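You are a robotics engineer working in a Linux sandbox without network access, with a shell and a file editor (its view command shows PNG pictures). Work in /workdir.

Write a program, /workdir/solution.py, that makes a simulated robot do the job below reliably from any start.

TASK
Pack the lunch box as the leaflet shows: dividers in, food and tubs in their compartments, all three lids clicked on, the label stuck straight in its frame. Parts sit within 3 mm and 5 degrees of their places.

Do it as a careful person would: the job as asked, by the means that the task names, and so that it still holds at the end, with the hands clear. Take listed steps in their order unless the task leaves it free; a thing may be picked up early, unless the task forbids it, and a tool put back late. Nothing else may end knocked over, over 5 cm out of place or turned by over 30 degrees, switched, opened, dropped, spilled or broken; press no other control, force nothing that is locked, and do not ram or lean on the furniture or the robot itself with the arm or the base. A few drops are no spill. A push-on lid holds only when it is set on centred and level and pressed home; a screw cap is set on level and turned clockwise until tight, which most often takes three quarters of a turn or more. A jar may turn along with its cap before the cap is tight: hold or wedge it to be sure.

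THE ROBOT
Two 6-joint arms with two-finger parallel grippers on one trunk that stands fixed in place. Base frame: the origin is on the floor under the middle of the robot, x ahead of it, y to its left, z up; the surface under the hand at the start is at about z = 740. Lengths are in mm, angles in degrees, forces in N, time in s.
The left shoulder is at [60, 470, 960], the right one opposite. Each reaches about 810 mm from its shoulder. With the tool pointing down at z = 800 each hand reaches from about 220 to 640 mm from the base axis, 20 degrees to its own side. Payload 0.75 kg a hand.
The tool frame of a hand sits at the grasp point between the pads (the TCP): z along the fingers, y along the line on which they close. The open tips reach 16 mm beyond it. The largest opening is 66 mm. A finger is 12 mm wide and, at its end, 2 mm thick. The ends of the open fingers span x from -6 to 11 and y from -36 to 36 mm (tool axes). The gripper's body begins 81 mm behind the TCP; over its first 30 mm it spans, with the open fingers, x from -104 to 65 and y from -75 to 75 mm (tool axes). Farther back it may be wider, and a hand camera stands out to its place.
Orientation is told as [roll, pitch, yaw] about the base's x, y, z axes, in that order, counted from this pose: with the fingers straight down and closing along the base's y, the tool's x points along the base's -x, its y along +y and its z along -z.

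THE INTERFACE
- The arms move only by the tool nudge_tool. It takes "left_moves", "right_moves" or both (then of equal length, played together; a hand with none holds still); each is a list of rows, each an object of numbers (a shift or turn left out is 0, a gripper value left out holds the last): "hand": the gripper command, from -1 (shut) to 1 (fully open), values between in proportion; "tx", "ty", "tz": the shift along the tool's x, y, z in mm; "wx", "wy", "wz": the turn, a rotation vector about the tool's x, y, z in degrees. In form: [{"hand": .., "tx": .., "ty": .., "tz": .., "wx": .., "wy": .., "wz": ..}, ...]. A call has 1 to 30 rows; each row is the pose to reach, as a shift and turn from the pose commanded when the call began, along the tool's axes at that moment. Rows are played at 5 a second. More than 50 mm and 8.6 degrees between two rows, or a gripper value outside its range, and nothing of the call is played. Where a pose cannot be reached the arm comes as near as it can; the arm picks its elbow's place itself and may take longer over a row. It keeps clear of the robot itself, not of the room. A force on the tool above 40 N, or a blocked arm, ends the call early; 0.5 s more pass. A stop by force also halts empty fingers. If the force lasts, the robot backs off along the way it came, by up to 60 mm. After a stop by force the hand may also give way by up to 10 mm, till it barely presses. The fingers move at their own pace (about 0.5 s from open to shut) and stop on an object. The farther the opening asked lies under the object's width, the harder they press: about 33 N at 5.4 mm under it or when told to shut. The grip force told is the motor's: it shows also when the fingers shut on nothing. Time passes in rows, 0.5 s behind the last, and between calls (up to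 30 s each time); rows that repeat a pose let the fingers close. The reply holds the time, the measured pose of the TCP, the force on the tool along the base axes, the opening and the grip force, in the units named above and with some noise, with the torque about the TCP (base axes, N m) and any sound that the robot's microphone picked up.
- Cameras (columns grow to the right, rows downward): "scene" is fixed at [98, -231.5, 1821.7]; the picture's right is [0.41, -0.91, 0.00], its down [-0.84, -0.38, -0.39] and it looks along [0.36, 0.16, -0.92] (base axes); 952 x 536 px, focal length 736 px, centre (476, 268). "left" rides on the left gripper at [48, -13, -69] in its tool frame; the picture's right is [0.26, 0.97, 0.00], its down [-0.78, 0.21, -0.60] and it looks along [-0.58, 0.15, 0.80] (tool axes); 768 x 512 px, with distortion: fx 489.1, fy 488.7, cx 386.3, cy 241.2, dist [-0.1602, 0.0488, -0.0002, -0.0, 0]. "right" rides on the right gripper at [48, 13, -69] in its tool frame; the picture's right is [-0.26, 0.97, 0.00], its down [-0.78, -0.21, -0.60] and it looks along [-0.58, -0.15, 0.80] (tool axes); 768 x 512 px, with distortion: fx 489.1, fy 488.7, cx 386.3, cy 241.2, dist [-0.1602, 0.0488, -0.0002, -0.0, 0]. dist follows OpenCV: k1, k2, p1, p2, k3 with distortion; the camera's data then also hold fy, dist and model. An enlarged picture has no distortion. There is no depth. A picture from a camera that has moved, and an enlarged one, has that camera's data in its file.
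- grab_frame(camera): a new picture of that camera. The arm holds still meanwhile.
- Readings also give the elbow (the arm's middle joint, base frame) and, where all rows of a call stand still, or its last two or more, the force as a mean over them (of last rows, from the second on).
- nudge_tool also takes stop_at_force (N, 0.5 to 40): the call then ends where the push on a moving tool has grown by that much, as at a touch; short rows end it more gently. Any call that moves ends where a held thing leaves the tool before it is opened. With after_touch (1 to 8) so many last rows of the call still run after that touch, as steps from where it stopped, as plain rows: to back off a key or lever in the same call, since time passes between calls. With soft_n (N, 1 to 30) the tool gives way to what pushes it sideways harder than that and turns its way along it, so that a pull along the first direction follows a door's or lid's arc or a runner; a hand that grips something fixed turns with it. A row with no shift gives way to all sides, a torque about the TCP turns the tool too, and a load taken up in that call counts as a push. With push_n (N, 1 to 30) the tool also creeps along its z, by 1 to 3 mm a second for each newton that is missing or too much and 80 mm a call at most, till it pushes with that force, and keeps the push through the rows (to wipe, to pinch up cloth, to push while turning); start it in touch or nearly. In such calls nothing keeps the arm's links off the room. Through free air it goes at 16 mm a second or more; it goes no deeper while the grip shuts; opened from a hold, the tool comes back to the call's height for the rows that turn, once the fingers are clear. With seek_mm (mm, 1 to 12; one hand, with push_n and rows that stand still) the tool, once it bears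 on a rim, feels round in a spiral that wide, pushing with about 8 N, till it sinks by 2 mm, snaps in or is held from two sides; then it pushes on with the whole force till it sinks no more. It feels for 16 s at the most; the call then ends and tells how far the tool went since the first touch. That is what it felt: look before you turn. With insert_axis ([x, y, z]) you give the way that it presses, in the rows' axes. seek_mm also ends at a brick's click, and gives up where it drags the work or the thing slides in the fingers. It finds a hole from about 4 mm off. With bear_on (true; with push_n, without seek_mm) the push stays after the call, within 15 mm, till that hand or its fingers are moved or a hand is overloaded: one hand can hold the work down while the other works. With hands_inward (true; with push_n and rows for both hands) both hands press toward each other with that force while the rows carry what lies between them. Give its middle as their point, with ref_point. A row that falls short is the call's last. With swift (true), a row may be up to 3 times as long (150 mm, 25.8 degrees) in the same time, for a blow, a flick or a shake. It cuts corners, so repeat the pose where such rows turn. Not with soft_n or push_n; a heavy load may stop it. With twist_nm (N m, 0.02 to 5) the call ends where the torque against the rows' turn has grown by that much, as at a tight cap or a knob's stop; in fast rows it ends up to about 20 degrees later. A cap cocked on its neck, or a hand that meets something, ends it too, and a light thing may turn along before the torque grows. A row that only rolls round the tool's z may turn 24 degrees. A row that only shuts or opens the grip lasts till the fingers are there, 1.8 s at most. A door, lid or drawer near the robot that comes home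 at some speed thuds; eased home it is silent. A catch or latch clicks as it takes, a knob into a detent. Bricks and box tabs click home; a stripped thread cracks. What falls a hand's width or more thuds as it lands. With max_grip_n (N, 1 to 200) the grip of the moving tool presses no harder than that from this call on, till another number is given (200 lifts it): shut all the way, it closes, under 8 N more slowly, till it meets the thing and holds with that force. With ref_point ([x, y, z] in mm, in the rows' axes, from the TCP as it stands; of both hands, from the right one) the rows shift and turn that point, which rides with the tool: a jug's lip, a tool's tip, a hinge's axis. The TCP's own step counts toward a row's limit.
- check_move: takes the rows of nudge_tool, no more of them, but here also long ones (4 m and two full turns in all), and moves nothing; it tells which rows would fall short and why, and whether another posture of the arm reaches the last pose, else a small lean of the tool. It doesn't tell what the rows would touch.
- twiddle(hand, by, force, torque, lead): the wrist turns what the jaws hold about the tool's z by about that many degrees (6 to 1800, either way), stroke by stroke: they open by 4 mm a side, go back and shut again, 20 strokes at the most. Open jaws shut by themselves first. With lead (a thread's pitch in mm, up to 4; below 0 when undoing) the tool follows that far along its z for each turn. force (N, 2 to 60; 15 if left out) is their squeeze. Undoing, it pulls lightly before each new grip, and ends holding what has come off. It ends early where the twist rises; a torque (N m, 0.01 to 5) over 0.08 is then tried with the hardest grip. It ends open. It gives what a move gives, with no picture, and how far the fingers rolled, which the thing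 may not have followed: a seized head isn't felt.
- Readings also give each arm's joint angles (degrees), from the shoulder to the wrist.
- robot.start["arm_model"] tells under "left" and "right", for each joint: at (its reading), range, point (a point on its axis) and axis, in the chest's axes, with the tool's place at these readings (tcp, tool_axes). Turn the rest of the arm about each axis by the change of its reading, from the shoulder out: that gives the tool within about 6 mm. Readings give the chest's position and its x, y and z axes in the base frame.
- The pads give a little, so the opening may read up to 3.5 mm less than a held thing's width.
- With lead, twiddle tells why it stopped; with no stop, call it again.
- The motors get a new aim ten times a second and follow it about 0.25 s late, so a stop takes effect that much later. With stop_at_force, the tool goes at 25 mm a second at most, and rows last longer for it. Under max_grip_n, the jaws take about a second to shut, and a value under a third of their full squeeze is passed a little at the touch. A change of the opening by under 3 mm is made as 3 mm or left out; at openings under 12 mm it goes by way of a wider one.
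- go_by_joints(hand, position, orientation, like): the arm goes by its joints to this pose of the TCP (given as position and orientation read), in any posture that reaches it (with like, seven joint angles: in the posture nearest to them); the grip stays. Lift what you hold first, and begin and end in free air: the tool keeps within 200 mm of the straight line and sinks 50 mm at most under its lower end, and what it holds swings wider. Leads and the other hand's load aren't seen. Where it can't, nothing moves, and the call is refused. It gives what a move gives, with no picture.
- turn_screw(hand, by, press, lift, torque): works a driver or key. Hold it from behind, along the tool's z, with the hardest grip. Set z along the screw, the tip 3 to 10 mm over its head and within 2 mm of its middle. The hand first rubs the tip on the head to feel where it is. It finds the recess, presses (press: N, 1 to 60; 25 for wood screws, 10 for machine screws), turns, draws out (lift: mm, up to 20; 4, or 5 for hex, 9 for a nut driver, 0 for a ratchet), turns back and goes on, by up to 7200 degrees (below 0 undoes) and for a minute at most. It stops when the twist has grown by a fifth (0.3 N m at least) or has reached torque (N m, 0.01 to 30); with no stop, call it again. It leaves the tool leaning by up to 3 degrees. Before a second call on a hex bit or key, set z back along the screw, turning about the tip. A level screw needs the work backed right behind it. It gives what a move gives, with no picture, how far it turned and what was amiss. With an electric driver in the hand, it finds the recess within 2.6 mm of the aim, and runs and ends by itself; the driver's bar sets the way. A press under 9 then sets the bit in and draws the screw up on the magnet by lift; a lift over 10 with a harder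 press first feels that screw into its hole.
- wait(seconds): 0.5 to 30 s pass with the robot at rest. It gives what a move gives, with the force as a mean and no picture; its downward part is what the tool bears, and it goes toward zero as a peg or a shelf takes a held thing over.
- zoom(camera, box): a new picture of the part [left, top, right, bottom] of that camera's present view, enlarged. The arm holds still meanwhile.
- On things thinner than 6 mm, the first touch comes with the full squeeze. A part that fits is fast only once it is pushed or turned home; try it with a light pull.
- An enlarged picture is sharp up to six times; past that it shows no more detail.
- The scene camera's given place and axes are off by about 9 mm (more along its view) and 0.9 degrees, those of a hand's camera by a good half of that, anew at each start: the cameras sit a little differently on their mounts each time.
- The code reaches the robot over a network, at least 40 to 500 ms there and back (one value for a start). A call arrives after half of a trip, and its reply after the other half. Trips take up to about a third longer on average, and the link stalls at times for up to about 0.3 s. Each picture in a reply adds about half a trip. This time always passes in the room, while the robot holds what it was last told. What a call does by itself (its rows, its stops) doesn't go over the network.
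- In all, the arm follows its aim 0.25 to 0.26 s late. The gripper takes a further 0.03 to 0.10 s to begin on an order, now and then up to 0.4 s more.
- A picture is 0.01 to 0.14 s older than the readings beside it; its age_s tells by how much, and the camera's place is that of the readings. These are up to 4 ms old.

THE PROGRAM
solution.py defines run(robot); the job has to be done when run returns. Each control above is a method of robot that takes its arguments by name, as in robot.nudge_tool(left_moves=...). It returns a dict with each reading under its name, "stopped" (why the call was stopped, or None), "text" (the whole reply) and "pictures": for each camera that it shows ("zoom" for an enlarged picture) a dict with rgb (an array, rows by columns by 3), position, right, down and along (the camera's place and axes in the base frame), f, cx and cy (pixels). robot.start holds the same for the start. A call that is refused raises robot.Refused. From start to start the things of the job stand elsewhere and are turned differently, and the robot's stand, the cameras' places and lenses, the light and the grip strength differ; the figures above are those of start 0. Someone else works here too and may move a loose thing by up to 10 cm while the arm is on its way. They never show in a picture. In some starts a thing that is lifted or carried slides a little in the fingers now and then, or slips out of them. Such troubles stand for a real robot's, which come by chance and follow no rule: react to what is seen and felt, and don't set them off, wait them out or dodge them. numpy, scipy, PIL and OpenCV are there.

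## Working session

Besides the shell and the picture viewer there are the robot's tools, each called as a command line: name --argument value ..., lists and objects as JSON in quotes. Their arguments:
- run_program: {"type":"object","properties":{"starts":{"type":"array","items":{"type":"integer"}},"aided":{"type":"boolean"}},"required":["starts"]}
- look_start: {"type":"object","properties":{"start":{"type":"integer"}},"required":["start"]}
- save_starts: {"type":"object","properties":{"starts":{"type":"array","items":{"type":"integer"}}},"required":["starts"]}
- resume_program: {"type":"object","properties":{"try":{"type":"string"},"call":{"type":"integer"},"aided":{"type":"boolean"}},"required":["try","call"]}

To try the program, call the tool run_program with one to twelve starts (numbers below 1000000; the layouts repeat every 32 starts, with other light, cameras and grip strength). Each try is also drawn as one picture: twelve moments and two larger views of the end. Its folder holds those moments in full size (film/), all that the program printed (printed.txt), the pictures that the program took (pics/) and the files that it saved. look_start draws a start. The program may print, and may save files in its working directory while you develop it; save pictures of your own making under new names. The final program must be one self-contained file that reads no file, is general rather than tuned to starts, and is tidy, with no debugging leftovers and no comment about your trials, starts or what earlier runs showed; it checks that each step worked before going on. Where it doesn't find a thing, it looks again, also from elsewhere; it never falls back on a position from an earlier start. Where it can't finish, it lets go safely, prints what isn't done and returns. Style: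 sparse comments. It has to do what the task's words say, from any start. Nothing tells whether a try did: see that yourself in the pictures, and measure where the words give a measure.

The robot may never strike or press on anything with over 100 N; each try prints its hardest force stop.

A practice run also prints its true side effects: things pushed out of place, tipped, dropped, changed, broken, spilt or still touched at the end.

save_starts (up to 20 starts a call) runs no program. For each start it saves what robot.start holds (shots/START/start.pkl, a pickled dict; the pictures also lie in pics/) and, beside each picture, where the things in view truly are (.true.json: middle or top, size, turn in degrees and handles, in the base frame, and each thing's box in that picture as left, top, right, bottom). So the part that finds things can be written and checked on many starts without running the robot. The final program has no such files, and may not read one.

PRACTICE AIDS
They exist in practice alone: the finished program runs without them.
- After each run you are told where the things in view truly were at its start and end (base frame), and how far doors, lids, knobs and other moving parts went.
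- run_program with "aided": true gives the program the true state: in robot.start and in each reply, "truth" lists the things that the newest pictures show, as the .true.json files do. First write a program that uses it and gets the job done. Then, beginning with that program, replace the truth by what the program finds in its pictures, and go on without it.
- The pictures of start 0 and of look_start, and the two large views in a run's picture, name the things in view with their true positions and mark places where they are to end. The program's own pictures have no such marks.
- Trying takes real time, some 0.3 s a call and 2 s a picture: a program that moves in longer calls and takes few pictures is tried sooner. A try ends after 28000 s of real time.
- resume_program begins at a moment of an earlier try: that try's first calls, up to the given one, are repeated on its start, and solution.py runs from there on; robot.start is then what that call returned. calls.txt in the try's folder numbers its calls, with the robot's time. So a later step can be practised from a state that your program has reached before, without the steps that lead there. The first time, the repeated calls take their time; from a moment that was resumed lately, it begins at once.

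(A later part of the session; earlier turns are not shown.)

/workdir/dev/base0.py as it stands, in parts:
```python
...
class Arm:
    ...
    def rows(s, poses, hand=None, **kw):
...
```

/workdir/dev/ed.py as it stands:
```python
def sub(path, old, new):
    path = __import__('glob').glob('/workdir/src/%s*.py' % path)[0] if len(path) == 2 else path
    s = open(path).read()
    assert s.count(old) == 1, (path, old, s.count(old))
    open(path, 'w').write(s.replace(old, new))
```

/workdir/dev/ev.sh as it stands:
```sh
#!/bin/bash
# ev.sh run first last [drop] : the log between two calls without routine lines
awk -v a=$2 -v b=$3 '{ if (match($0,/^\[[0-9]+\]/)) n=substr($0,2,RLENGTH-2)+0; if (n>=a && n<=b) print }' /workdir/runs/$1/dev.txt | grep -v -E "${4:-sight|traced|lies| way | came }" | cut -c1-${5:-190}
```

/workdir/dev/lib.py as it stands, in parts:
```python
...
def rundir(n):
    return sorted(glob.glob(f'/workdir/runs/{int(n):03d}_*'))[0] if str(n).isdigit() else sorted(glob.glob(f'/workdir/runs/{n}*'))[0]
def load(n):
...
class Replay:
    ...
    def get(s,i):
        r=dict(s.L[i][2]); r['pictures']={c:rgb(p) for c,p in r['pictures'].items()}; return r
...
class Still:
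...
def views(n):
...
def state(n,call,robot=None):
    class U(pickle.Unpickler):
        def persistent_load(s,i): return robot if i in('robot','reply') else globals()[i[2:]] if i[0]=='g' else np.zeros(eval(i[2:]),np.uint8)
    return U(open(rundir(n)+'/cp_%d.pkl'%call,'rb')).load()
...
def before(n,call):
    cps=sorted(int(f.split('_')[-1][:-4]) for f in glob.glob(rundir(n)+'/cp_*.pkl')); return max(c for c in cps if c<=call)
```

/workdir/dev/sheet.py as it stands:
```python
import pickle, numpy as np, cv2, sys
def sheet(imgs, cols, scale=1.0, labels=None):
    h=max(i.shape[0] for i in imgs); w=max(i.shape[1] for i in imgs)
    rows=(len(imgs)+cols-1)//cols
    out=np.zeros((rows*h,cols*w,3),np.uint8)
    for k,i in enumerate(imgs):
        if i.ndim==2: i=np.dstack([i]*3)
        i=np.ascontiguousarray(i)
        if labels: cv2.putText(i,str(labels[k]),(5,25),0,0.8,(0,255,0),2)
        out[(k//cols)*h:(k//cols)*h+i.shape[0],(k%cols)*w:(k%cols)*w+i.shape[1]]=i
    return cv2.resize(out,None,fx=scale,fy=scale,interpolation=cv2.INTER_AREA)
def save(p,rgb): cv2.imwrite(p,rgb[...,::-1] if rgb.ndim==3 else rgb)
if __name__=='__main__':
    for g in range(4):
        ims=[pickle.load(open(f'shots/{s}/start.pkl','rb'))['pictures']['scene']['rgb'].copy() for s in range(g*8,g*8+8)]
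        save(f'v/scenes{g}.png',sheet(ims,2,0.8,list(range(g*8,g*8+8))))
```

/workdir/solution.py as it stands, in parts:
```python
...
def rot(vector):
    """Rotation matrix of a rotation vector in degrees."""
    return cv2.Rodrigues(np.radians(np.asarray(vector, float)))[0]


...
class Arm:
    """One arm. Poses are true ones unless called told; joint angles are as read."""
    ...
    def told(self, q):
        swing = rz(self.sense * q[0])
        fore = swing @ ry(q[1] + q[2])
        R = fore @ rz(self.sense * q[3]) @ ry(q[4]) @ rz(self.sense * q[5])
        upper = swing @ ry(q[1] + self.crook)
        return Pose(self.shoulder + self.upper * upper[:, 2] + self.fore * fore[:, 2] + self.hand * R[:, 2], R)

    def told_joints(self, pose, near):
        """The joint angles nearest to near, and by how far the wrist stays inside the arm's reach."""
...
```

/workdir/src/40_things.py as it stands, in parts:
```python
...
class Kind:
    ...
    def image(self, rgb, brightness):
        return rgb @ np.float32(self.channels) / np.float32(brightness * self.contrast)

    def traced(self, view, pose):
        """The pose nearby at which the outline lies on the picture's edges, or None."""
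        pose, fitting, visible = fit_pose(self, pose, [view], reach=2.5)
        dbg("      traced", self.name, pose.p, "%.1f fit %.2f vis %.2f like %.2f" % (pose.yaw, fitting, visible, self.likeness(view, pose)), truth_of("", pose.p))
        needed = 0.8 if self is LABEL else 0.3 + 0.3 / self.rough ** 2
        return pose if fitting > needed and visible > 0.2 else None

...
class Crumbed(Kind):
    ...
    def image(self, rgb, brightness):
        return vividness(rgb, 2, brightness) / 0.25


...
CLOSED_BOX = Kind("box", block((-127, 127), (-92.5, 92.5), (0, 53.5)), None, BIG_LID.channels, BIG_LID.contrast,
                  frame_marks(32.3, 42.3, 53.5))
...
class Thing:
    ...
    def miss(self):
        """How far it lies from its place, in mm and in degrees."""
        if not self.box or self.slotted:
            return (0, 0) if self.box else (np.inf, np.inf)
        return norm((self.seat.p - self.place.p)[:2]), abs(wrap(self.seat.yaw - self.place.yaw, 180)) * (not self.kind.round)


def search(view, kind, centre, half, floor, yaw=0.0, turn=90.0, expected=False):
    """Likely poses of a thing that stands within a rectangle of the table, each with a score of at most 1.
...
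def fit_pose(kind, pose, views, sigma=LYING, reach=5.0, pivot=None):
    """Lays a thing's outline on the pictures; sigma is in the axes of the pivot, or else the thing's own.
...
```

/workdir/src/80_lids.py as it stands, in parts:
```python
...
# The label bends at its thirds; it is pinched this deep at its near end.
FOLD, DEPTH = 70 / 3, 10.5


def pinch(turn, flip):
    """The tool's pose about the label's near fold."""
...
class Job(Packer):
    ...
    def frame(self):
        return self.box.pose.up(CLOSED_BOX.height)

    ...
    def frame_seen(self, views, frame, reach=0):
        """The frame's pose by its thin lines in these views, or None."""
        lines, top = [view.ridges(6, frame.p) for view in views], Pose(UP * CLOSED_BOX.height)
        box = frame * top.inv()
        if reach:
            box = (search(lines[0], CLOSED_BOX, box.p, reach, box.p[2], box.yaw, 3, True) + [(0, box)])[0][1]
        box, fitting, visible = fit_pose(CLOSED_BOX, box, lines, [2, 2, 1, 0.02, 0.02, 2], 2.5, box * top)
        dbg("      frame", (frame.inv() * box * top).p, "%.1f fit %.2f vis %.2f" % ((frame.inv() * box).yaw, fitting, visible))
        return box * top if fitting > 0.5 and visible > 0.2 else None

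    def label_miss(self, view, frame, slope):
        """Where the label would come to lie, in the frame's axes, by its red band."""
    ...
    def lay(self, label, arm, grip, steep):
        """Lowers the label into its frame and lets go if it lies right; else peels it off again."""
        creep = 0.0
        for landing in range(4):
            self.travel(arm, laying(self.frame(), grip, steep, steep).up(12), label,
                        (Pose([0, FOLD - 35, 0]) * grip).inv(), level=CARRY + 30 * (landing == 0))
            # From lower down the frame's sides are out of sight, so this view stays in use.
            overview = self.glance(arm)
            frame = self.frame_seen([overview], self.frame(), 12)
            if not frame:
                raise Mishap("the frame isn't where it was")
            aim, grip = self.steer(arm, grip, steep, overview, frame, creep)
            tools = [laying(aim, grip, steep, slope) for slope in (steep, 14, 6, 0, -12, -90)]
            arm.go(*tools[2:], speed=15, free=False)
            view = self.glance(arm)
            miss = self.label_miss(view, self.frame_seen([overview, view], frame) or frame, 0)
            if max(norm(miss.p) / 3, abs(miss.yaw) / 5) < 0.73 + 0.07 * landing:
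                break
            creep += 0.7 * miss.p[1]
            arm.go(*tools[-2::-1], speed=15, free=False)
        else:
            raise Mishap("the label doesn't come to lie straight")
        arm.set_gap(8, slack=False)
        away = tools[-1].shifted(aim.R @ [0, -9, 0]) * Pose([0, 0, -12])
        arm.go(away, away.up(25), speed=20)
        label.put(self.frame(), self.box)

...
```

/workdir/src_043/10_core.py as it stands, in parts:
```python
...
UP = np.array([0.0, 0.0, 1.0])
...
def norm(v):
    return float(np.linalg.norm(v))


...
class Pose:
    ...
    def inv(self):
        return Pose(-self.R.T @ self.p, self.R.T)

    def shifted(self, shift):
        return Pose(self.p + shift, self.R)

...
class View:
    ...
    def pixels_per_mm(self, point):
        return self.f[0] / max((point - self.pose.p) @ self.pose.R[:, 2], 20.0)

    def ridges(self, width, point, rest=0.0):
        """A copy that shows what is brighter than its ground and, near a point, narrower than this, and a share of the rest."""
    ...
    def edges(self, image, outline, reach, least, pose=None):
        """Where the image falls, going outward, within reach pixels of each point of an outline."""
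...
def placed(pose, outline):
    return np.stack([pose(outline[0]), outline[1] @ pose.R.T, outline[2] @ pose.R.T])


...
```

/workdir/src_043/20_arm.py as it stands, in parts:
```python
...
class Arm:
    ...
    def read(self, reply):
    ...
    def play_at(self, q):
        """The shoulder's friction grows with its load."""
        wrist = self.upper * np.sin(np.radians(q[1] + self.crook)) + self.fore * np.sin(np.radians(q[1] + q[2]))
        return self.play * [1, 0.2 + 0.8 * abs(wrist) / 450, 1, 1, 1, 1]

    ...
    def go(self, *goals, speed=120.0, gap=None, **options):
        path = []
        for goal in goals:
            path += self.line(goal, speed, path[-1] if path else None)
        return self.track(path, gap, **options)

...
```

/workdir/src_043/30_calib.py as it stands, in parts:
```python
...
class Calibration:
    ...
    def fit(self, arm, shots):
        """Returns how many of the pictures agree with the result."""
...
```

```bash
cd /workdir; cat > dev/t_lab.py <<'EOF'
import sys,glob,re,numpy as np,os
np.set_printoptions(precision=1,suppress=True,linewidth=200)
def vec(s): return np.array(re.search(r'\[([^\]]*)\]',s)[1].split(),float)
for run in sys.argv[1:]:
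  for d in sorted(glob.glob('/workdir/runs/%03d_*'%int(run))):
    txt=open(d+'/dev.txt').read()
    if 'DONE' not in txt: continue
    B=[l for l in txt.split('\n') if re.match(r'\[\d+\]       band',l)]
    F=[l for l in txt.split('\n') if re.match(r'\[\d+\]       frame',l)]
    if len(B)<2: continue
    a,b=vec(B[-2].split(']',1)[1])[:2],vec(B[-1].split(']',1)[1])[:2]
    print(os.path.basename(d),a,b,'diff',b-a,'norm %.1f'%np.hypot(*b),'frame',vec(F[-2].split(']',1)[1]),F[-2].split(']',2)[2],re.findall(r'label plan.*',txt)[-1][:80])
EOF
python3 dev/t_lab.py 38 39 40 41 42 43 44 45
```

```text
038_start0 [0.4 0.4] [0.4 0.2] diff [ 0.  -0.1] norm 0.5 frame [-0.   0.1 -0.   0.   0.  -0. ]  fit 0.96 vis 0.76 [0.61, 0.34, 0.33] label plan (np.float64(0.09767781832574583), 0) (25, 60)
041_start11 [-0.3  1.5] [0.1 0.7] diff [ 0.3 -0.7] norm 0.7 frame [ 0.   0.1  0.1 -0.   0.  -0.1]  fit 0.93 vis 0.42 [0.51, 0.37] label plan (np.float64(0.27822153459675963), 0) (25, 65)
041_start18 [ 1.8 -0.1] [ 1.9 -0.2] diff [ 0.1 -0.1] norm 1.9 frame [ 0.1 -0.2 -0.2  0.  -0.  -0. ]  fit 0.81 vis 0.43 [0.47] label plan (np.float64(0.16578548038863877), 0) (25, 60)
041_start2 [ 0.4 -0.2] [-1.4  0.5] diff [-1.8  0.7] norm 1.5 frame [-1.9 -0.5  1.4  0.  -0.   0. ]  fit 0.54 vis 0.55 [0.53, 0.32, 0.21] label plan (np.float64(0.1788713677863099), 0) (25, 60)
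041_start21 [-1.3 -0.1] [-1.6  0. ] diff [-0.3  0.1] norm 1.6 frame [-0.1 -0.  -0.   0.  -0.   0. ]  fit 0.85 vis 0.42 [0.39] label plan (np.float64(0.044508703581567506), 1) (25, 55)
041_start31 [-1.5  1.1] [-1.4  1.1] diff [0. 0.] norm 1.8 frame [ 0.1  0.4 -0.1 -0.  -0.   0.2]  fit 0.80 vis 0.58 [0.5, 0.27] label plan (np.float64(4.267568699049512), 4) (45, 70)
042_start16 [0.8 0.4] [-0.3 -0.3] diff [-1.1 -0.8] norm 0.5 frame [-0.  -0.   0.3]  0.1 fit 0.82 vis 0.47 label plan (np.float64(1.220399304671917), 1) (40, 55)
042_start2 [0.6 0.5] [ 0.8 -0.4] diff [ 0.2 -0.9] norm 0.9 frame [-0.1  0.   0.1]  -0.0 fit 0.79 vis 0.59 label plan (np.float64(0.34701711450776357), 0) (30, 60)
042_start26 [ 0.6 -1.1] [ 0.7 -1.9] diff [ 0.1 -0.8] norm 2.0 frame [-0.3 -0.   0.7]  0.2 fit 0.71 vis 0.34 label plan (np.float64(0.20918310113548433), 0) (25, 60)
042_start3 [0.8 0.5] [0.9 0.1] diff [ 0.1 -0.4] norm 0.9 frame [-0.5  0.  -0.2]  0.0 fit 0.79 vis 0.66 label plan (np.float64(0.30595482643903377), 0) (25, 60)
042_start46 [-0.   1.2] [-0.1  1.1] diff [-0.1 -0.1] norm 1.1 frame [ 0.1 -0.1  0.4]  0.1 fit 0.88 vis 0.62 label plan (np.float64(0.44178834181427906), 1) (25, 55)
042_start8 [-0.8 -0.5] [-0.6 -0.6] diff [ 0.3 -0.2] norm 0.8 frame [-0.1  0.   0.2]  -0.0 fit 0.93 vis 0.64 label plan (np.float64(1.8725800422429724), 5) (30, 55)
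043_start12 [-0.4  0.1] [-0.2 -0.6] diff [ 0.2 -0.7] norm 0.6 frame [-0.5  0.   0.4]  -0.0 fit 0.71 vis 0.61 label plan (np.float64(1.4827674577414605), 2) (30, 60)
043_start15 [ 1.3 -1.1] [ 1.5 -1.9] diff [ 0.2 -0.9] norm 2.5 frame [ 1.1 -0.1  2.3]  0.2 fit 0.78 vis 0.49 label plan (np.float64(0.04639548074476452), 0) (25, 60)
043_start17 [-0.1  0.8] [-0.   0.8] diff [0.1 0.1] norm 0.9 frame [ 0.6  0.  -0.4]  0.0 fit 0.58 vis 0.65 label plan (np.float64(0.22070828748905352), 0) (25, 60)
043_start23 [-0.5 -0.3] [-0.6 -0.6] diff [-0.1 -0.3] norm 0.8 frame [-0. -0. -0.]  0.0 fit 0.85 vis 0.68 label plan (np.float64(1.8266522503606932), 2) (30, 70)
043_start28 [0.3 1.1] [ 0.4 -0.1] diff [ 0.1 -1.2] norm 0.5 frame [-0.2  0.   0.2]  0.0 fit 0.71 vis 0.65 label plan (np.float64(1.1552903843850675), 0) (40, 60)
043_start37 [0.4 0. ] [ 0.6 -0.4] diff [ 0.2 -0.4] norm 0.7 frame [-0.3  0.1 -0.1]  0.3 fit 0.74 vis 0.51 label plan (np.float64(1.6107524449275155), 0) (35, 75)
043_start5 [ 1.2 -0.2] [ 1.3 -0.4] diff [ 0.1 -0.2] norm 1.3 frame [-0.4  0.1  0.2]  0.1 fit 0.66 vis 0.56 label plan (np.float64(1.6093626683925435), 0) (35, 75)
043_start6 [0.8 0.6] [1.1 0.5] diff [ 0.3 -0.1] norm 1.2 frame [-1.3 -0.2 -1.4]  0.1 fit 0.78 vis 0.65 label plan (np.float64(3.9039253115897443), 4) (40, 75)
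043_start9 [-1.1  0.7] [-1.5 -0.3] diff [-0.4 -1.1] norm 1.5 frame [ 0.3 -0.1  0.6]  -0.0 fit 0.70 vis 0.40 label plan (np.float64(0.04558370357123394), 0) (25, 60)
045_start1 [-1.   1.6] [-1.3  0.8] diff [-0.3 -0.8] norm 1.5 frame [-0.1  0.  -1.1]  -0.1 fit 0.88 vis 0.50 label plan (np.float64(1.299036480039491), 2) (25, 65)
045_start10 [-0.4  0.5] [-0.   0.2] diff [ 0.4 -0.2] norm 0.2 frame [-0.3  0.  -0.3]  0.1 fit 0.80 vis 0.54 label plan (np.float64(4.0080192231849345), 4) (40, 80)
045_start11 [1.3 0. ] [1.4 0.1] diff [0.1 0.1] norm 1.4 frame [-0.7  0.  -0.2]  0.0 fit 0.90 vis 0.39 label plan (np.float64(0.5105055072887152), 0) (25, 65)
045_start18 [0.1 1.1] [-2.2 -0.5] diff [-2.3 -1.5] norm 2.3 frame [-0.8 -0.1  0.8]  -0.1 fit 0.47 vis 0.45 label plan (np.float64(0.1637270670427775), 0) (25, 60)
045_start19 [0.7 0.6] [1.1 0. ] diff [ 0.5 -0.6] norm 1.1 frame [-0.5  0.  -0.5]  0.1 fit 0.77 vis 0.63 label plan (np.float64(1.1721614873374782), 0) (25, 75)
045_start20 [-0.  -0.5] [-0.1 -1.4] diff [-0.1 -0.9] norm 1.4 frame [-0.2  0.1 -0.3]  0.1 fit 0.82 vis 0.53 label plan (np.float64(0.6611769767132122), 0) (35, 60)
045_start29 [-0.7  1.4] [-0.5  0.2] diff [ 0.2 -1.2] norm 0.5 frame [-0.4  0.1 -0.2]  0.0 fit 0.79 vis 0.64 label plan (np.float64(0.07138073578851413), 0) (25, 60)
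045_start4 [0.2 0.3] [0.2 0.1] diff [-0.  -0.2] norm 0.2 frame [0.3 0.  0.6]  0.0 fit 0.75 vis 0.45 label plan (np.float64(3.066658713464721), 2) (40, 70)
045_start7 [2.2 0.4] [2.1 0.1] diff [-0.1 -0.3] norm 2.1 frame [-0.2  0.  -0.1]  0.0 fit 0.82 vis 0.61 label plan (np.float64(0.09457063568165397), 0) (25, 60)
```

```bash
cd /workdir; cat dev/see.py; dev/ev.sh 045_start18 715 765 "sight|traced"
```

```text
exec(open('/workdir/dev/lib.py').read())
# see.py run scale cols call...
V=views(sys.argv[1]); calls=[int(a) for a in sys.argv[4:]] or list(V)
print(list(V))
save('v/a.png',sheet([overlay(V[k]) for k in calls],int(sys.argv[3]),float(sys.argv[2]),calls))
[719] label plan (np.float64(0.1637270670427775), 0) (25, 60)
[720]       way [-1.13  0.79 -1.02  0.72  0.34 -0.25]
[723]       came [-4.88 -0.48 -9.51 -0.1   1.61  0.01]
[724]    label [-3.73 -1.15  1.62 -0.35  0.04 -0.  ] fit 1.00 vis 0.69 [([601.0, -449.0, 815.0], -91.0, 0)]
[730]    pinch [-1.06 -0.82 -4.16 -0.01  0.68 -0.42] 14.9 [([601.0, -449.0, 815.0], -91.0, 0)]
[732]    pinched [ 1.56 -0.38  0.29 -0.12 -0.12 -0.28] 0.0 [([604.0, -448.0, 821.0], -90.0, 0)]
[734]       way [-0.5   0.16 -4.28 -0.47  0.75  0.07]
[736]       came [-3.33 -5.55 -9.52 -0.98  0.86 -0.18]
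[737]       frame [-2.56 -0.24 -0.22] 0.1 fit 0.62 vis 0.34
[740]       frame [-0.61 -0.06  0.6 ] -0.2 fit 0.59 vis 0.36
[740]       band [-1.46  4.5   0.  ] 0.3 tilt 12 fit 1.00 vis 0.72 [([461.0, -184.0, 812.0], -89.0, 30)] [([449.0, -189.0, 765.0], -89.0, 0)]
[744]       frame [-1.76  0.02  0.45] 0.1 fit 0.49 vis 0.42
[744]       band [-0.04  1.48  0.  ] 0.1 tilt 12 fit 1.00 vis 0.71 [([458.0, -186.0, 812.0], -89.0, 31)] [([449.0, -189.0, 765.0], -89.0, 0)]
[748]       frame [-0.12  0.01  0.19] 0.0 fit 0.62 vis 0.40
[748]       band [ 0.97 -0.26  0.  ] 0.2 tilt 13 fit 1.00 vis 0.71 [([456.0, -186.0, 812.0], -89.0, 31)] [([449.0, -189.0, 765.0], -89.0, 0)]
[750]       frame [-0.79 -0.07  0.77] -0.1 fit 0.47 vis 0.45
[750]       band [0.12 1.05 0.  ] 0.1 tilt 1 fit 1.00 vis 0.72 [([454.0, -186.0, 804.0], -89.0, 1)] [([449.0, -189.0, 765.0], -89.0, 0)]
[753]       came [-1.12  0.98 -2.    0.06  0.01 -0.  ]
[762]       frame [-0.1   0.34 -1.35] -0.0 fit 1.00 vis 1.00
[762]       band [-2.21 -0.45  0.  ] 0.1 tilt 1 fit 1.00 vis 1.00 [([448.0, -186.0, 793.0], -89.0, 0)] [([449.0, -189.0, 765.0], -89.0, 0)]
DONE
real 1860 s, cpu 122 s, sim 1367.3
```

```bash
cd /workdir; python3 dev/see.py 045_start18 0.62 3 737 740 744 748 750 762 | cut -c1-100
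```

```text
[3, 4, 58, 59, 60, 61, 62, 63, 66, 69, 78, 79, 94, 95, 98, 107, 108, 120, 121, 122, 125, 133, 134, 1
```

View /workdir/v/a.png

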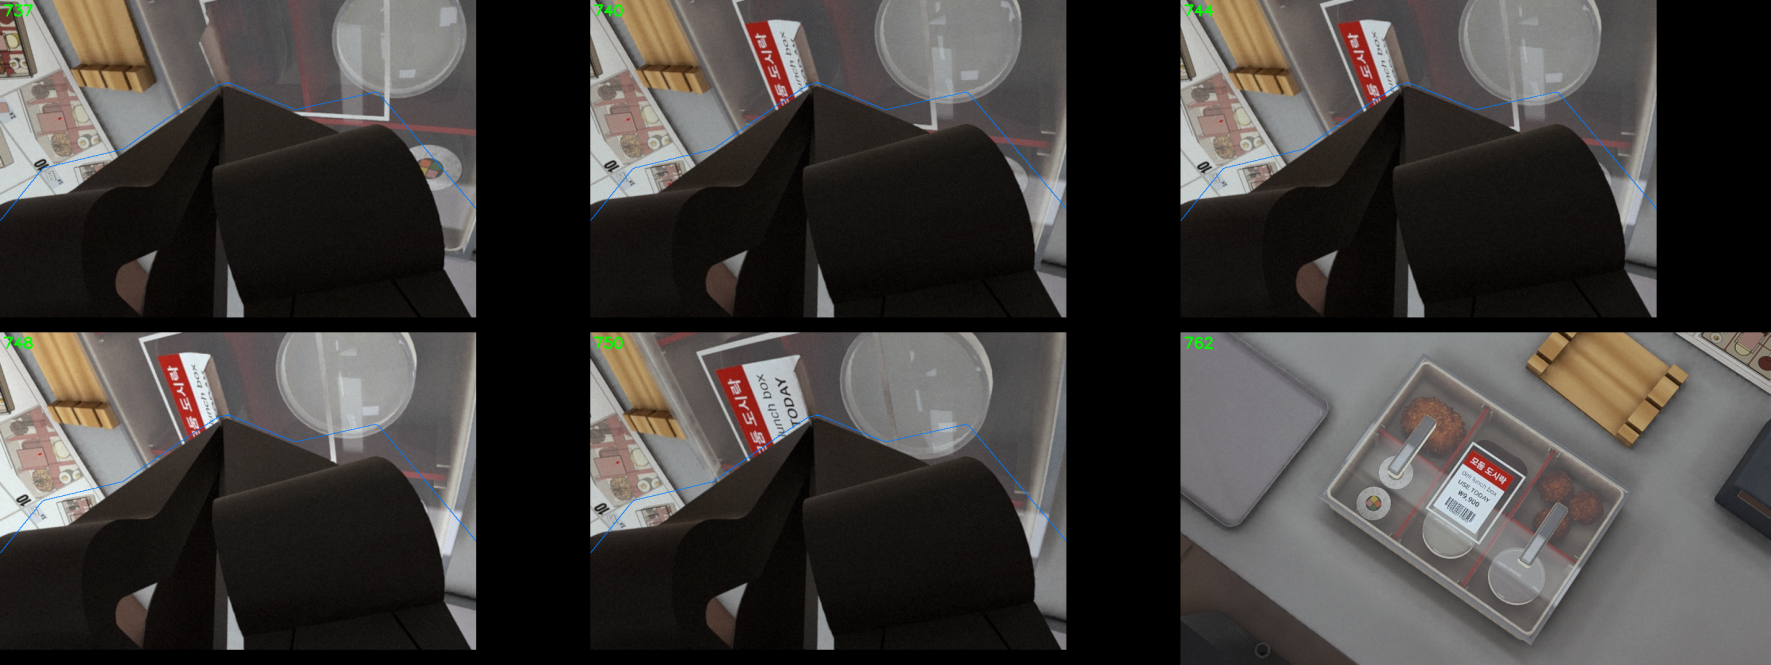

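```bash
cd /workdir; cat > dev/t_lab2.py <<'EOF'
exec(open('/workdir/dev/lib.py').read())
import re
def dbg(*a): pass
def vec(s): return np.array(re.search(r'\[([^\]]*)\]',s)[1].split(),float)
np.set_printoptions(precision=1,suppress=True,linewidth=200)
top=Pose(UP*CLOSED_BOX.height)
def sides(view,frame):
    v=view.ridges(6,frame.p); o=placed(frame*top.inv(),CLOSED_BOX.marks)
    img=cv2.GaussianBlur(CLOSED_BOX.image(v.rgb,v.brightness),(0,0),max(0.5,0.2*v.pixels_per_mm(frame.p)))
    ok,uv,nrm,vis=v.edges(img,o,3,0.3)
    side=np.abs(CLOSED_BOX.marks[1,:,0])>0.5
    return '%d/%d %d/%d'%((ok&side).sum(),(vis&side).sum(),(ok&~side).sum(),(vis&~side).sum())
E=[]
for run in sys.argv[1:]:
  for d in sorted(glob.glob('/workdir/runs/%03d_*'%int(run))):
    n=os.path.basename(d); txt=open(d+'/dev.txt').read()
    if 'DONE' not in txt: continue
    L=txt.split('\n')
    B=[(int(l[1:].split(']')[0]),l) for l in L if re.match(r'\[\d+\]       band',l)]
    F=[int(l[1:].split(']')[0]) for l in L if re.match(r'\[\d+\]       frame',l)]
    if len(B)<2: continue
    over=max(c for c in F if c not in [b[0] for b in B]); last=B[-2][0]
    final=vec(B[-1][1].split(']',1)[1])[:2]; old=vec(B[-2][1].split(']',1)[1])[:2]
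    c=state(n,before(n,over)); V=views(n)
    ov=V[over]; f0=c.frame_seen([ov],c.frame(),12)
    if not f0: print(n,'no overview'); continue
    f=f0
    for k in [b[0] for b in B if over<b[0]<=last]:
        view=V[k]; lines=[view.ridges(6,f.p)]
        box,fitting,visible=fit_pose(CLOSED_BOX,f*top.inv(),lines,[2,2,1,0.02,0.02,2],3.5,f)
        if fitting>0.5 and visible>0.08: f=box*top
    new=c.label_miss(view,f,0).p[:2]
    E.append(np.r_[final-old,final-new])
    print(n,'old',final-old,'new',final-new,'fit %.2f vis %.2f'%(fitting,visible),(f0.inv()*f).p,sides(view,f))
E=np.array(E); print(E.mean(0),E.std(0))
EOF
python3 dev/t_lab2.py 41 42 43 45
```

```text
Traceback (most recent call last):
  File "/workdir/dev/t_lab2.py", line 22, in <module>
    over=max(c for c in F if c not in [b[0] for b in B]); last=B[-2][0]
ValueError: max() iterable argument is empty
```

```bash
cd /workdir; python3 dev/t_lab2.py 42 43 45
```

```text
042_start16 old [-1.1 -0.8] new [-1.2 -0.6] fit 0.73 vis 0.41 [ 0.1  0.5 -0.1] 40/40 50/73
042_start2 old [ 0.2 -0.9] new [ 0.2 -0.8] fit 0.82 vis 0.62 [-0.1  0.2  0. ] 79/79 59/91
042_start26 old [ 0.1 -0.8] new [ 0.1 -0.7] fit 0.77 vis 0.35 [-0.3  0.2  0.5] 23/23 51/73
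042_start3 old [ 0.1 -0.4] new [ 0.1 -0.4] fit 0.86 vis 0.66 [-0.5 -0.2  0.1] 79/79 77/102
042_start46 old [-0.1 -0.1] new [0.1 0.1] fit 0.87 vis 0.57 [0.3 0.2 0.2] 74/74 65/83
042_start8 old [ 0.3 -0.2] new [0.2 0. ] fit 0.91 vis 0.62 [-0.2  0.4 -0. ] 82/82 73/90
043_start12 old [ 0.2 -0.7] new [ 0.2 -0.6] fit 0.89 vis 0.61 [-0.5  0.2  0.3] 75/75 75/93
043_start15 old [ 0.2 -0.9] new [-3.7 -1. ] fit 0.38 vis 0.54 [-2.9  0.3  1.9] 7/60 55/83
043_start17 old [0.1 0.1] new [ 0.1 -0.2] fit 0.85 vis 0.66 [ 0.7 -0.5 -0.1] 81/81 78/102
043_start23 old [-0.1 -0.3] new [-0.1 -0.3] fit 0.81 vis 0.65 [-0.1 -0.1  0.1] 74/74 76/105
043_start28 old [ 0.1 -1.2] new [ 0.1 -1. ] fit 0.80 vis 0.65 [-0.3  0.5  0. ] 79/79 67/101
043_start37 old [ 0.2 -0.4] new [ 0.1 -0.3] fit 0.75 vis 0.48 [-0.5  0.4 -0.4] 49/49 54/84
043_start5 old [ 0.1 -0.2] new [ 0.  -0.1] fit 0.79 vis 0.55 [-0.4  0.3  0.1] 59/60 63/94
043_start6 old [ 0.3 -0.1] new [ 0.2 -0.1] fit 0.84 vis 0.68 [-1.3 -0.2 -1.4] 74/78 84/111
043_start9 old [-0.4 -1.1] new [-3.4 -1. ] fit 0.60 vis 0.34 [-2.8 -0.   0.4] 1/16 56/79
045_start1 old [-0.3 -0.8] new [-0.3 -0.8] fit 1.00 vis 0.53 [-0.1 -0.  -1.1] 62/63 83/83
045_start10 old [ 0.4 -0.2] new [ 0.3 -0.2] fit 0.84 vis 0.54 [-0.3  0.  -0.3] 48/48 76/100
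045_start11 old [0.1 0.1] new [0.1 0.1] fit 0.86 vis 0.49 [-0.7  0.1 -0.3] 51/51 72/84
045_start18 old [-2.3 -1.5] new [-4.7 -0.6] fit 0.45 vis 0.57 [-1.8  0.1  0.6] 11/72 56/83
045_start19 old [ 0.5 -0.6] new [ 0.4 -0.6] fit 0.78 vis 0.65 [-0.5 -0.1 -0.2] 72/73 72/107
045_start20 old [-0.1 -0.9] new [-0.2 -0.9] fit 0.79 vis 0.49 [-0.2 -0.1 -0.1] 42/42 66/92
045_start29 old [ 0.2 -1.2] new [ 0.2 -1. ] fit 0.86 vis 0.63 [-0.4  0.2 -0.2] 72/72 85/101
045_start4 old [-0.  -0.2] new [ 0.1 -0.1] fit 0.80 vis 0.49 [0.3 0.6 0. ] 59/59 54/76
045_start7 old [-0.1 -0.3] new [-0.1 -0.2] fit 0.84 vis 0.65 [-0.2  0.3 -0.3] 79/79 73/101
[-0.1 -0.6 -0.5 -0.5] [0.6 0.4 1.4 0.4]
```

```bash
cd /workdir; python3 - <<'EOF'
s=open('dev/t_lab2.py').read()
a=s.index("    f=f0\n"); b=s.index("E=np.array(E)")
s=s[:a]+'''    out=[]
    for both in (1,0):
        f=f0; tr=[]
        for k in [b[0] for b in B if over<b[0]<=last]:
            view=V[k]; lines=[v.ridges(6,f.p) for v in [ov]*both+[view]]
            fits=[fit_pose(CLOSED_BOX,f*Pose([x,0,0])*top.inv(),lines,[2,2,1,0.02,0.02,2],2.5,f*Pose([x,0,0])) for x in (0,-2.5,2.5)]
            box,fitting,visible=max(fits,key=lambda t:t[1]-0.015*norm(t[0].p-(f*top.inv()).p))
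            if fitting>0.55 and visible>0.15: f=box*top
            tr.append('%.1f/%.2f'%((f0.inv()*f).p[0],fitting))
        new=c.label_miss(view,f,0).p[:2]; out+=[final-new,' '.join(tr[-4:])]
    E.append(np.r_[final-old,out[0],out[2]])
    print(n[1:].replace('start',''),final-old,*out)
'''+s[b:]
open('dev/t_lab2.py','w').write(s)
EOF
python3 dev/t_lab2.py 42 43 45
```

```text
42_16 [-1.1 -0.8] [-1.1 -0.8] 0.0/0.82 0.0/0.83 -0.0/0.82 [-1.2 -0.6] 0.1/0.76 0.2/0.75 0.1/0.73
42_2 [ 0.2 -0.9] [ 0.2 -0.9] -0.1/0.76 -0.1/0.80 -0.3/0.80 -0.1/0.79 [ 0.2 -0.8] -0.2/0.79 -0.1/0.84 -0.3/0.85 -0.1/0.82
42_26 [ 0.1 -0.8] [ 0.1 -0.8] 0.2/0.85 0.1/0.96 -0.3/0.71 [ 0.1 -0.7] 0.0/1.00 0.0/0.97 -0.3/0.77
42_3 [ 0.1 -0.4] [ 0.1 -0.4] -0.5/0.92 -0.4/0.92 -0.5/0.83 [ 0.1 -0.4] -0.5/0.98 -0.5/0.99 -0.5/0.86
42_46 [-0.1 -0.1] [-0.1 -0.1] -0.0/0.90 0.1/0.90 0.1/0.88 [0.1 0.1] -0.0/0.86 0.2/0.85 0.3/0.87
42_8 [ 0.3 -0.2] [ 0.3 -0.2] -0.1/0.99 0.0/0.98 -0.2/0.93 [0.2 0. ] -0.2/0.98 0.0/0.96 -0.2/0.92
43_12 [ 0.2 -0.7] [ 0.2 -0.7] -0.3/0.86 -0.1/0.92 -0.5/0.71 [ 0.2 -0.6] -0.4/0.86 -0.1/0.88 -0.5/0.89
43_15 [ 0.2 -0.9] [ 0.2 -0.9] 1.3/0.81 1.2/0.79 1.1/0.78 [ 0.1 -0.7] 0.0/0.77 -0.0/0.70 0.9/0.75
43_17 [0.1 0.1] [0.1 0.1] 0.2/0.81 0.1/0.83 0.6/0.58 [ 0.1 -0.2] 0.3/0.87 0.1/0.88 0.7/0.85
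43_23 [-0.1 -0.3] [-0.1 -0.3] -0.0/0.88 -0.1/0.86 -0.1/0.85 -0.0/0.85 [-0.1 -0.3] -0.1/0.93 -0.2/0.87 -0.2/0.86 -0.1/0.81
43_28 [ 0.1 -1.2] [ 0.1 -1.2] -0.0/0.80 0.0/0.72 -0.2/0.73 [ 0.1 -1. ] -0.1/0.96 -0.2/0.98 -0.3/0.80
43_37 [ 0.2 -0.4] [ 0.2 -0.4] -0.1/0.83 -0.3/0.85 -0.3/0.74 [ 0.1 -0.3] -0.2/0.99 -0.4/1.00 -0.5/0.75
43_5 [ 0.1 -0.2] [ 0.1 -0.2] -0.2/0.84 -0.1/0.85 -0.1/0.85 -0.3/0.68 [ 0.  -0.1] -0.4/0.98 -0.2/1.00 -0.1/0.99 -0.4/0.79
43_6 [ 0.3 -0.1] [ 0.3 -0.1] -1.4/0.84 -1.3/0.83 -1.3/0.78 [ 0.2 -0.1] -1.5/0.99 -1.3/0.95 -1.3/0.84
43_9 [-0.4 -1.1] [-0.4 -1.1] 0.5/0.77 0.5/0.76 0.5/0.78 0.2/0.70 [-0.6 -1. ] -2.5/0.95 -2.5/0.95 -2.5/0.99 -0.0/0.68
45_1 [-0.3 -0.8] [-0.3 -0.8] -0.0/0.89 -0.1/0.88 -0.1/0.89 [-0.3 -0.8] -0.1/0.93 -0.2/0.98 -0.1/1.00
45_10 [ 0.4 -0.2] [ 0.4 -0.2] -0.0/0.86 -0.2/0.83 -0.3/0.80 [ 0.3 -0.2] -0.2/0.98 -0.4/0.94 -0.3/0.84
45_11 [0.1 0.1] [0.1 0.1] -0.1/0.98 -0.1/0.97 -0.7/0.91 [0.1 0.1] -0.0/0.97 -0.1/0.97 -0.7/0.86
45_18 [-2.3 -1.5] [ 0.  -0.6] 1.0/0.62 3.2/0.67 3.2/0.77 3.0/0.69 [ 0.1 -0.5] 1.0/0.70 3.1/0.95 3.2/0.92 3.0/0.80
45_19 [ 0.5 -0.6] [ 0.5 -0.6] -0.1/0.87 -0.5/0.79 -0.3/0.79 -0.4/0.77 [ 0.4 -0.6] -0.1/0.99 -0.5/0.84 -0.5/0.84 -0.5/0.78
45_20 [-0.1 -0.9] [-0.1 -0.9] -0.2/0.84 -0.4/0.73 -0.2/0.82 [-0.2 -0.9] -0.3/0.83 -0.8/0.95 -0.2/0.79
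45_29 [ 0.2 -1.2] [ 0.2 -1.2] 0.0/0.78 -0.2/0.83 -0.4/0.79 [ 0.2 -1. ] -0.0/0.85 -0.2/0.99 -0.4/0.86
45_4 [-0.  -0.2] [-0.  -0.2] 0.1/0.80 -0.1/0.71 0.2/0.74 0.3/0.75 [ 0.1 -0.1] 0.1/0.95 -0.1/0.89 0.2/0.85 0.3/0.80
45_7 [-0.1 -0.3] [-0.1 -0.3] -0.3/0.91 -0.2/0.90 -0.1/0.89 -0.2/0.82 [-0.1 -0.2] -0.4/0.97 -0.2/0.97 -0.2/0.95 -0.2/0.84
[-0.1 -0.6  0.  -0.5 -0.  -0.5] [0.6 0.4 0.3 0.4 0.3 0.4]
```

```bash
cd /workdir; python3 - <<'EOF'
exec(open('dev/ed.py').read())
sub('80','''        box, fitting, visible = fit_pose(CLOSED_BOX, box, lines, [2, 2, 1, 0.02, 0.02, 2], 2.5, box * top)
''','''        # One edge of a line is easily taken for the other, so the fit starts from either side too.
        fits = [fit_pose(CLOSED_BOX, guess, lines, [2, 2, 1, 0.02, 0.02, 2], 2.5, guess * top)
                for guess in (box * Pose([x, 0, 0]) for x in (0, -2.5, 2.5))]
        box, fitting, visible = max(fits, key=lambda fit: fit[1] - 0.015 * norm(fit[0].p - box.p))
''')
sub('80','''            miss = self.label_miss(view, self.frame_seen([overview, view], frame) or frame, 0)
            if max(norm(miss.p) / 3, abs(miss.yaw) / 5) < 0.73 + 0.07 * landing:
''','''            miss = self.label_miss(view, self.frame_seen([overview, view], frame) or frame, 0).shifted([0, -SLACK, 0])
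            if max(norm(miss.p) / 3, abs(miss.yaw) / 5) < 0.62 + 0.1 * landing:
''')
sub('80','''FOLD, DEPTH = 70 / 3, 10.5
''','''FOLD, DEPTH = 70 / 3, 10.5
# How far it draws back as it is let go.
SLACK = 0.5
''')
EOF
dev/ev.sh 045_start4 470 560 "sight|traced|lies| way " 150 | head -90; cat dev/calls.py
```

```text
== checkpoint 472 t 873.6
[472] rice roll right boxed cost 7.2 lean 0 [246.45 -62.61 744.  ] [66.29 35.85 94.96 -2.85 48.15 58.91] [66.17 35.6  95.47 -2.85 47.9  58.79]
[474]       came [ 2.13 -5.82 -5.61 -1.   -0.51  0.12]
[475]    trim [-0.61 -0.57 -0.77 -0.15  0.05  0.21] 54 63
[481]       lower [-1.43 -2.23 -3.03 -0.38  0.27 -0.03] [0.6 2.  2.2]
[482]       lower [ 2.2   1.97  1.28 -0.01 -0.31  0.24] [-1.7 -6.3  1.4]
[483]       lower [-1.35 -2.62 -1.12 -0.12  0.1  -0.16] [1.1 1.2 2.7]
[487]    grip [-0.99 -1.52 -0.17 -0.67  0.48 -0.93] width 29.8 force 0.7
[489]       lower [ 0.76  1.33 -1.09  0.   -0.07 -0.15] [-2.4 -6.9  1.9]
[490]    release [ 0.49 -0.26  0.33 -0.4  -0.02 -0.05] [ 1.9  4.4 -3.4]
== checkpoint 494 t 908.5
[495] rice roll left boxed cost 3.4 lean 0 [286.16 -57.89 744.  ] [56.26 38.79 89.23  4.01 51.42 72.56] [65.13 59.2  48.24  3.93 71.96 73.37]
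[497]       came [ 0.02  3.87 -6.36  1.02  0.29  0.27]
[498]    spot [0.06 0.41 0.  ]
[500]       lower [-0.33  3.34 -1.82  0.53 -0.    0.02] [ 0.5 -1.4  2.4]
[503]    grip [-1.52  1.91 -0.37  0.55  0.29  0.14] width 29.9 force 10.8
[504]       came [ 0.85  0.05 -0.59  0.64  0.02  0.3 ]
[506]    trim [-0.21  0.34 -0.33  0.12  0.02 -0.03] 48 57
[506]    in hand [-0.49  0.88  0.44  0.   -0.   -0.  ] fit 0.51 vis 0.59 [287.58 -56.55 802.44] -7.9 0.7 [([290.0, -60.0, 814.0], -98.0, 0)]
[508]       lower [ 0.18  0.41 -3.93  0.33  0.15  0.05] [ 1.2 -1.1  2.8]
[509]       lower [-0.68  1.38 -2.96  0.41  0.19  0.02] [ 0.6 -0.1  1.9]
[510]       lower [-0.22  0.71 -1.41  0.03 -0.02 -0.19] [-0.1 -0.8  2.2]
[517]    release [ 0.77 -0.46  1.55 -0.11 -0.45 -0.38] [-0.5  2.4  1.8]
== checkpoint 522 t 950.4
[522] rice roll right boxed cost 7.1 lean 0 [286.16 -57.89 744.  ] [61.73 38.68 89.4  -2.9  50.92 54.4 ] [62.03 38.88 89.   -2.9  51.12 54.7 ]
[524]       came [-1.19 -4.8  -5.98 -0.9  -0.02  0.12]
[525]    trim [-0.4  -0.37 -0.99 -0.11  0.04  0.18] 46 54
[527]       lower [-0.73 -2.35 -1.75 -0.16  0.19 -0.11] [0.6 2.5 4.2]
[528]       lower [ 1.87  6.38  5.04  0.81 -0.41  0.19] [-4.6 -5.6  5.1]
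== checkpoint 530 t 969.9
[530] rice roll right boxed cost 5.1 lean 0 [286.19 -57.88 744.  ] [61.75 39.25 88.27 -2.9  51.49 54.43] [62.02 38.88 88.99 -2.9  51.12 54.7 ]
[532]       came [ 1.25 -4.97 -5.7  -1.17 -0.13 -0.05]
[533]    trim [-0.4  -0.37 -1.   -0.09  0.06  0.15] 56 62
[536]       lower [-1.19 -3.23 -3.38 -0.32 -0.11  0.05] [1.7 3.5 2.2]
[537]       lower [ 1.75  5.07  5.79  0.91 -0.17 -0.01] [-4.9 -7.3  5.2]
== checkpoint 539 t 989.8
[539] rice roll right boxed cost 15.3 lean 0 [286.21 -57.87 744.  ] [62.05 39.58 87.   -2.91 52.41 54.74] [62.02 38.59 88.96 -2.9  51.44 54.7 ]
[541]       came [ 0.97 -6.09 -5.5  -1.29 -0.01 -0.2 ]
[542]    trim [-0.22 -0.51 -1.02 -0.09  0.07  0.13] 64 68
[547]       lower [-1.37 -2.59 -2.76 -0.31 -0.07  0.09] [0.9 2.1 1.8]
[548]       lower [ 1.67  3.64  2.83  0.5  -0.19 -0.01] [-4.5 -7.9  4. ]
[554]    grip [-2.62 -2.76  0.13 -0.55  1.01 -0.72] width 31.2 force 4.0
[556]       lower [ 1.2   1.23  0.65  0.45 -0.14 -0.28] [-4.  -6.7  1.5]
exec(open('/workdir/dev/lib.py').read())
# calls.py run first last [word]
n=sys.argv[1]; L=load(n); src=open(rundir(n)+'/solution.py').read()
first=int(src.split('\n_CALL=')[1].split()[0]) if '\n_CALL=' in src else 0
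for i in range(int(sys.argv[2]),int(sys.argv[3])+1):
    name,kw,r=L[i-first]
    if name=='nudge_tool':
        s='left' if 'left_moves' in kw else 'right'; rows=kw[s+'_moves']; last=rows[-1]
        print(i,r['time_s'],s,len(rows),np.array([last.get(k,0) for k in('tx','ty','tz','wx','wy','wz')]),r[s+'_position'],r[s+'_orientation'],'F',r[s+'_ft_force'],'w',r[s+'_width'],r[s+'_finger_force'],r['stopped'] or '',[l for l in r['text'].split('\n') if 'heard' in l] or '')
    else: print(i,name,kw.get('camera'),[(t['name'][:12],t['centre'],t['yaw'],t['tilt']) for t in r.get('truth',[]) if len(sys.argv)>4 and any(w in t['name'] for w in sys.argv[4:])])
```

```bash
cd /workdir; cat > dev/t_cmd.py <<'EOF'
exec(open('/workdir/dev/lib.py').read())
# joint readings and the rows' net change in joint terms
n=sys.argv[1]; L=load(n); src=open(rundir(n)+'/solution.py').read()
first=int(src.split('\n_CALL=')[1].split()[0]) if '\n_CALL=' in src else 0
st=Still(L[0][2]); arms={s:Arm(st,s) for s in('left','right')}
for i in range(int(sys.argv[2])-1,int(sys.argv[3])+1):
    name,kw,r=L[i-first]
    if name!='nudge_tool': continue
    s='left' if 'left_moves' in kw else 'right'; a=arms[s]; q0=a.q.copy(); rows=kw[s+'_moves']; last=rows[-1]
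    x=np.array([last.get(k,0) for k in('tx','ty','tz','wx','wy','wz')])
    dq=a.told_joints(a.told(q0)*Pose(x[:3],rot(x[3:])),q0)[0]-q0
    a.read(r)
    print(i,s[0],len(rows),'cmd',dq,'got',a.q-q0,'q',a.q[:3],'F',a.force)
EOF
python3 dev/t_cmd.py 045_start4 524 538; grep calibration runs/045_start4/dev.txt | cut -c1-900 | tail -3; grep -A3 calibration runs/045_start4/dev.txt | grep array | cut -c1-400
```

```text
523 r 19 cmd [ 20.49  60.54 -70.01  -3.02   9.37   1.16] got [ -2.91   7.72  12.33  -2.46 -21.83  -5.76] q [48.7  22.76 94.23] F [-4.7 -5.6 -0.3]
524 r 9 cmd [14.46 11.65 -1.24 -0.47 -9.2  10.25] got [14.46 11.7  -2.16 -0.99 -9.27 10.5 ] q [63.16 34.46 92.07] F [1.5 2.1 1.8]
526 r 4 cmd [-1.83  1.79 -4.3   0.57  1.07 -1.73] got [-1.38  1.95 -3.61  0.43  1.21 -1.21] q [61.78 36.41 88.45] F [-3.7 -5.2  1.8]
527 r 4 cmd [-0.04  1.09  2.11  0.07 -2.45 -0.14] got [-0.19  0.87  1.27  0.24 -2.34 -0.35] q [61.59 37.28 89.73] F [0.6 2.5 4.2]
528 r 3 cmd [ 0.42  1.28 -1.75 -0.33 -1.25  0.36] got [ 0.27  1.21 -1.43 -0.05 -0.93 -0.01] q [61.86 38.5  88.3 ] F [-4.6 -5.6  5.1]
529 r 28 cmd [-77.75 -63.99  24.62   3.21  42.07 -55.34] got [-78.75 -63.36  25.49   4.1   40.93 -56.43] q [-16.89 -24.86 113.79] F [ 4.4 -0.2  1.9]
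531 r 19 cmd [ 65.34  47.96 -20.98  -3.43 -29.46  47.16] got [ 65.01  48.   -19.91  -4.12 -29.43  47.2 ] q [48.12 23.14 93.88] F [-4.6 -6.4  0.1]
532 r 9 cmd [14.78 11.79 -1.58 -0.15 -9.06 10.46] got [14.86 12.13 -3.41 -0.87 -8.46 10.94] q [62.99 35.27 90.47] F [0.8 0.3 2. ]
534 r 3 cmd [-1.72  1.68 -4.09  0.8   0.87 -1.72] got [-1.32  1.67 -3.3   0.87  0.82 -1.2 ] q [61.66 36.94 87.17] F [-4.4 -7.2  1.7]
535 r 1 cmd [ 0.17 -0.75  1.14 -0.11  0.02  0.49] got [-0.02 -0.02  0.44  0.12 -0.23 -0.07] q [61.64 36.93 87.61] F [ 2.   6.  -0.7]
536 r 4 cmd [ 0.23  1.92  0.99 -0.2  -2.5  -0.7 ] got [ 0.13  1.    1.31 -0.49 -2.57 -0.18] q [61.77 37.93 88.93] F [1.7 3.5 2.2]
537 r 2 cmd [-0.2   1.22 -1.92  0.44 -1.02 -0.09] got [-0.05  0.9  -1.46  0.7  -0.54 -0.4 ] q [61.72 38.83 87.47] F [-4.9 -7.3  5.2]
538 r 28 cmd [-77.69 -64.71  25.59   2.89  41.7  -55.21] got [-77.89 -64.32  26.63   3.92  40.5  -55.26] q [-16.18 -25.49 114.1 ] F [4.7 0.2 1.9]
[58] calibration [ -1.1    0.27   0.13   3.37   0.93  -0.88   0.29   0.77   0.81   0.11  -0.49  -2.61   5.91  -0.77  -0.68  -0.58   0.43   1.34   0.15  -0.03  -3.71   0.33  -0.15  -0.12  -0.84   0.02   0.22  -0.13  -0.28  -2.11   0.06
   0.27   0.12  -0.17 -30.04   7.05  -1.33] [ 0.81  0.88  0.87  0.44  0.67  0.67  1.4   0.99  2.04  3.22  0.35  1.17 19.46  1.18  3.57] None [array([0.19, 0.87, 0.8 , 0.14, 0.32, 0.27]), array([0.31, 0.88, 0.74, 0.14, 0.32, 0.31])]
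[59] box [ 312.96 -140.95  740.  ] -82.32784991973743 [([316.0, -143.0, 765.0], -82.0, 0)] [array([1.15, 1.02, 0.83]), array([1.21, 1.01, 0.78])] [1.08 1.   0.92]
```

```bash
cd /workdir; cat > dev/t_band.py <<'EOF'
exec(open('/workdir/dev/lib.py').read())
import re
rows=[]
for run in sys.argv[1:]:
  for d in sorted(glob.glob('/workdir/runs/%03d_*'%int(run))):
    n=os.path.basename(d); txt=open(d+'/dev.txt').read()
    m=re.findall(r'None \[array\(\[(.*?)\]\), array\(\[(.*?)\]\)\]',txt)
    if not m: continue
    plays=dict(zip(('right','left'),[np.array(v.split(','),float) for v in m[-1]]))
    f=open(d+'/log.pkl','rb'); L=[]
    while True:
        try: L.append(pickle.load(f))
        except EOFError: break
    st=Still(L[0][2]); arms={s:Arm(st,s) for s in('left','right')}; prev={}
    for s in arms: arms[s].play=plays[s]
    for i,(name,kw,r) in enumerate(L):
        if name!='nudge_tool': continue
        s='left' if 'left_moves' in kw else 'right'; a=arms[s]; q0=a.q.copy(); R=kw[s+'_moves']
        path=[]
        for last in R[-3:] if len(R)>7 else R:
            x=np.array([last.get(k,0) for k in('tx','ty','tz','wx','wy','wz')])
            path.append(a.told_joints(a.told(q0)*Pose(x[:3],rot(x[3:])),q0)[0]-q0)
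        a.read(r); dq=path[-1]; got=a.q-q0
        mono=np.all(np.diff(np.vstack([0*dq]+path),axis=0)*np.sign(dq)>-0.02,axis=0)
        if s in prev and 2<=len(R)<=5 and i>60 and not r['stopped']:
            pg,pm,pn=prev[s]
            for j in range(3):
                if pm[j] and mono[j] and abs(pg[j])>0.2 and abs(got[j])>0.1 and 2<=pn<=7:
                    rows.append((j,np.sign(pg[j])!=np.sign(dq[j]),np.sign(dq[j]),(dq[j]-got[j])*np.sign(dq[j]),a.play_at(a.q)[j],a.q[1],a.q[2],a.q[4],abs(got[j]),int(n.split('start')[1])+100*(s=='left')+1000*int(run)))
        prev[s]=(got,mono,len(R))
A=np.array(rows,float); np.save('dev/band.npy',A)
for j in range(3):
    for rev in (0,1):
        for sg in (1,-1):
            B=A[(A[:,0]==j)&(A[:,1]==rev)&(A[:,2]==sg)]
            print(j,'rev',rev,'sign',sg,len(B),'band',np.percentile(B[:,3],(10,50,90)),'2play',2*np.median(B[:,4]),'ratio',np.percentile(B[:,3]/2/B[:,4],(10,50,90)))
EOF
python3 dev/t_band.py 43 45
```

```text
0 rev 0 sign 1 67 band [-0.16 -0.04  0.11] 2play 0.54 ratio [-0.32 -0.07  0.2 ]
0 rev 0 sign -1 50 band [-0.17 -0.04  0.14] 2play 0.54 ratio [-0.4  -0.07  0.38]
0 rev 1 sign 1 45 band [0.31 0.56 0.76] 2play 0.62 ratio [0.63 0.9  1.34]
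0 rev 1 sign -1 29 band [0.19 0.43 0.73] 2play 0.54 ratio [0.45 0.74 1.2 ]
1 rev 0 sign 1 868 band [-0.23 -0.    0.27] 2play 1.4119144979355824 ratio [-0.16 -0.    0.19]
1 rev 0 sign -1 8 band [-0.3  -0.12  0.1 ] 2play 1.2453923170652172 ratio [-0.22 -0.09  0.09]
1 rev 1 sign 1 87 band [0.97 1.3  1.74] 2play 1.3525209393752293 ratio [0.78 0.97 1.29]
1 rev 1 sign -1 6 band [1.34 1.7  2.21] 2play 1.2633788888047899 ratio [1.   1.22 1.69]
2 rev 0 sign 1 312 band [-0.34 -0.04  0.17] 2play 0.98 ratio [-0.34 -0.03  0.17]
2 rev 0 sign -1 111 band [-0.65 -0.14  0.31] 2play 1.0 ratio [-0.61 -0.15  0.3 ]
2 rev 1 sign 1 109 band [0.35 0.82 1.26] 2play 1.02 ratio [0.33 0.77 1.31]
2 rev 1 sign -1 106 band [0.18 0.55 0.84] 2play 1.02 ratio [0.19 0.51 0.8 ]
```

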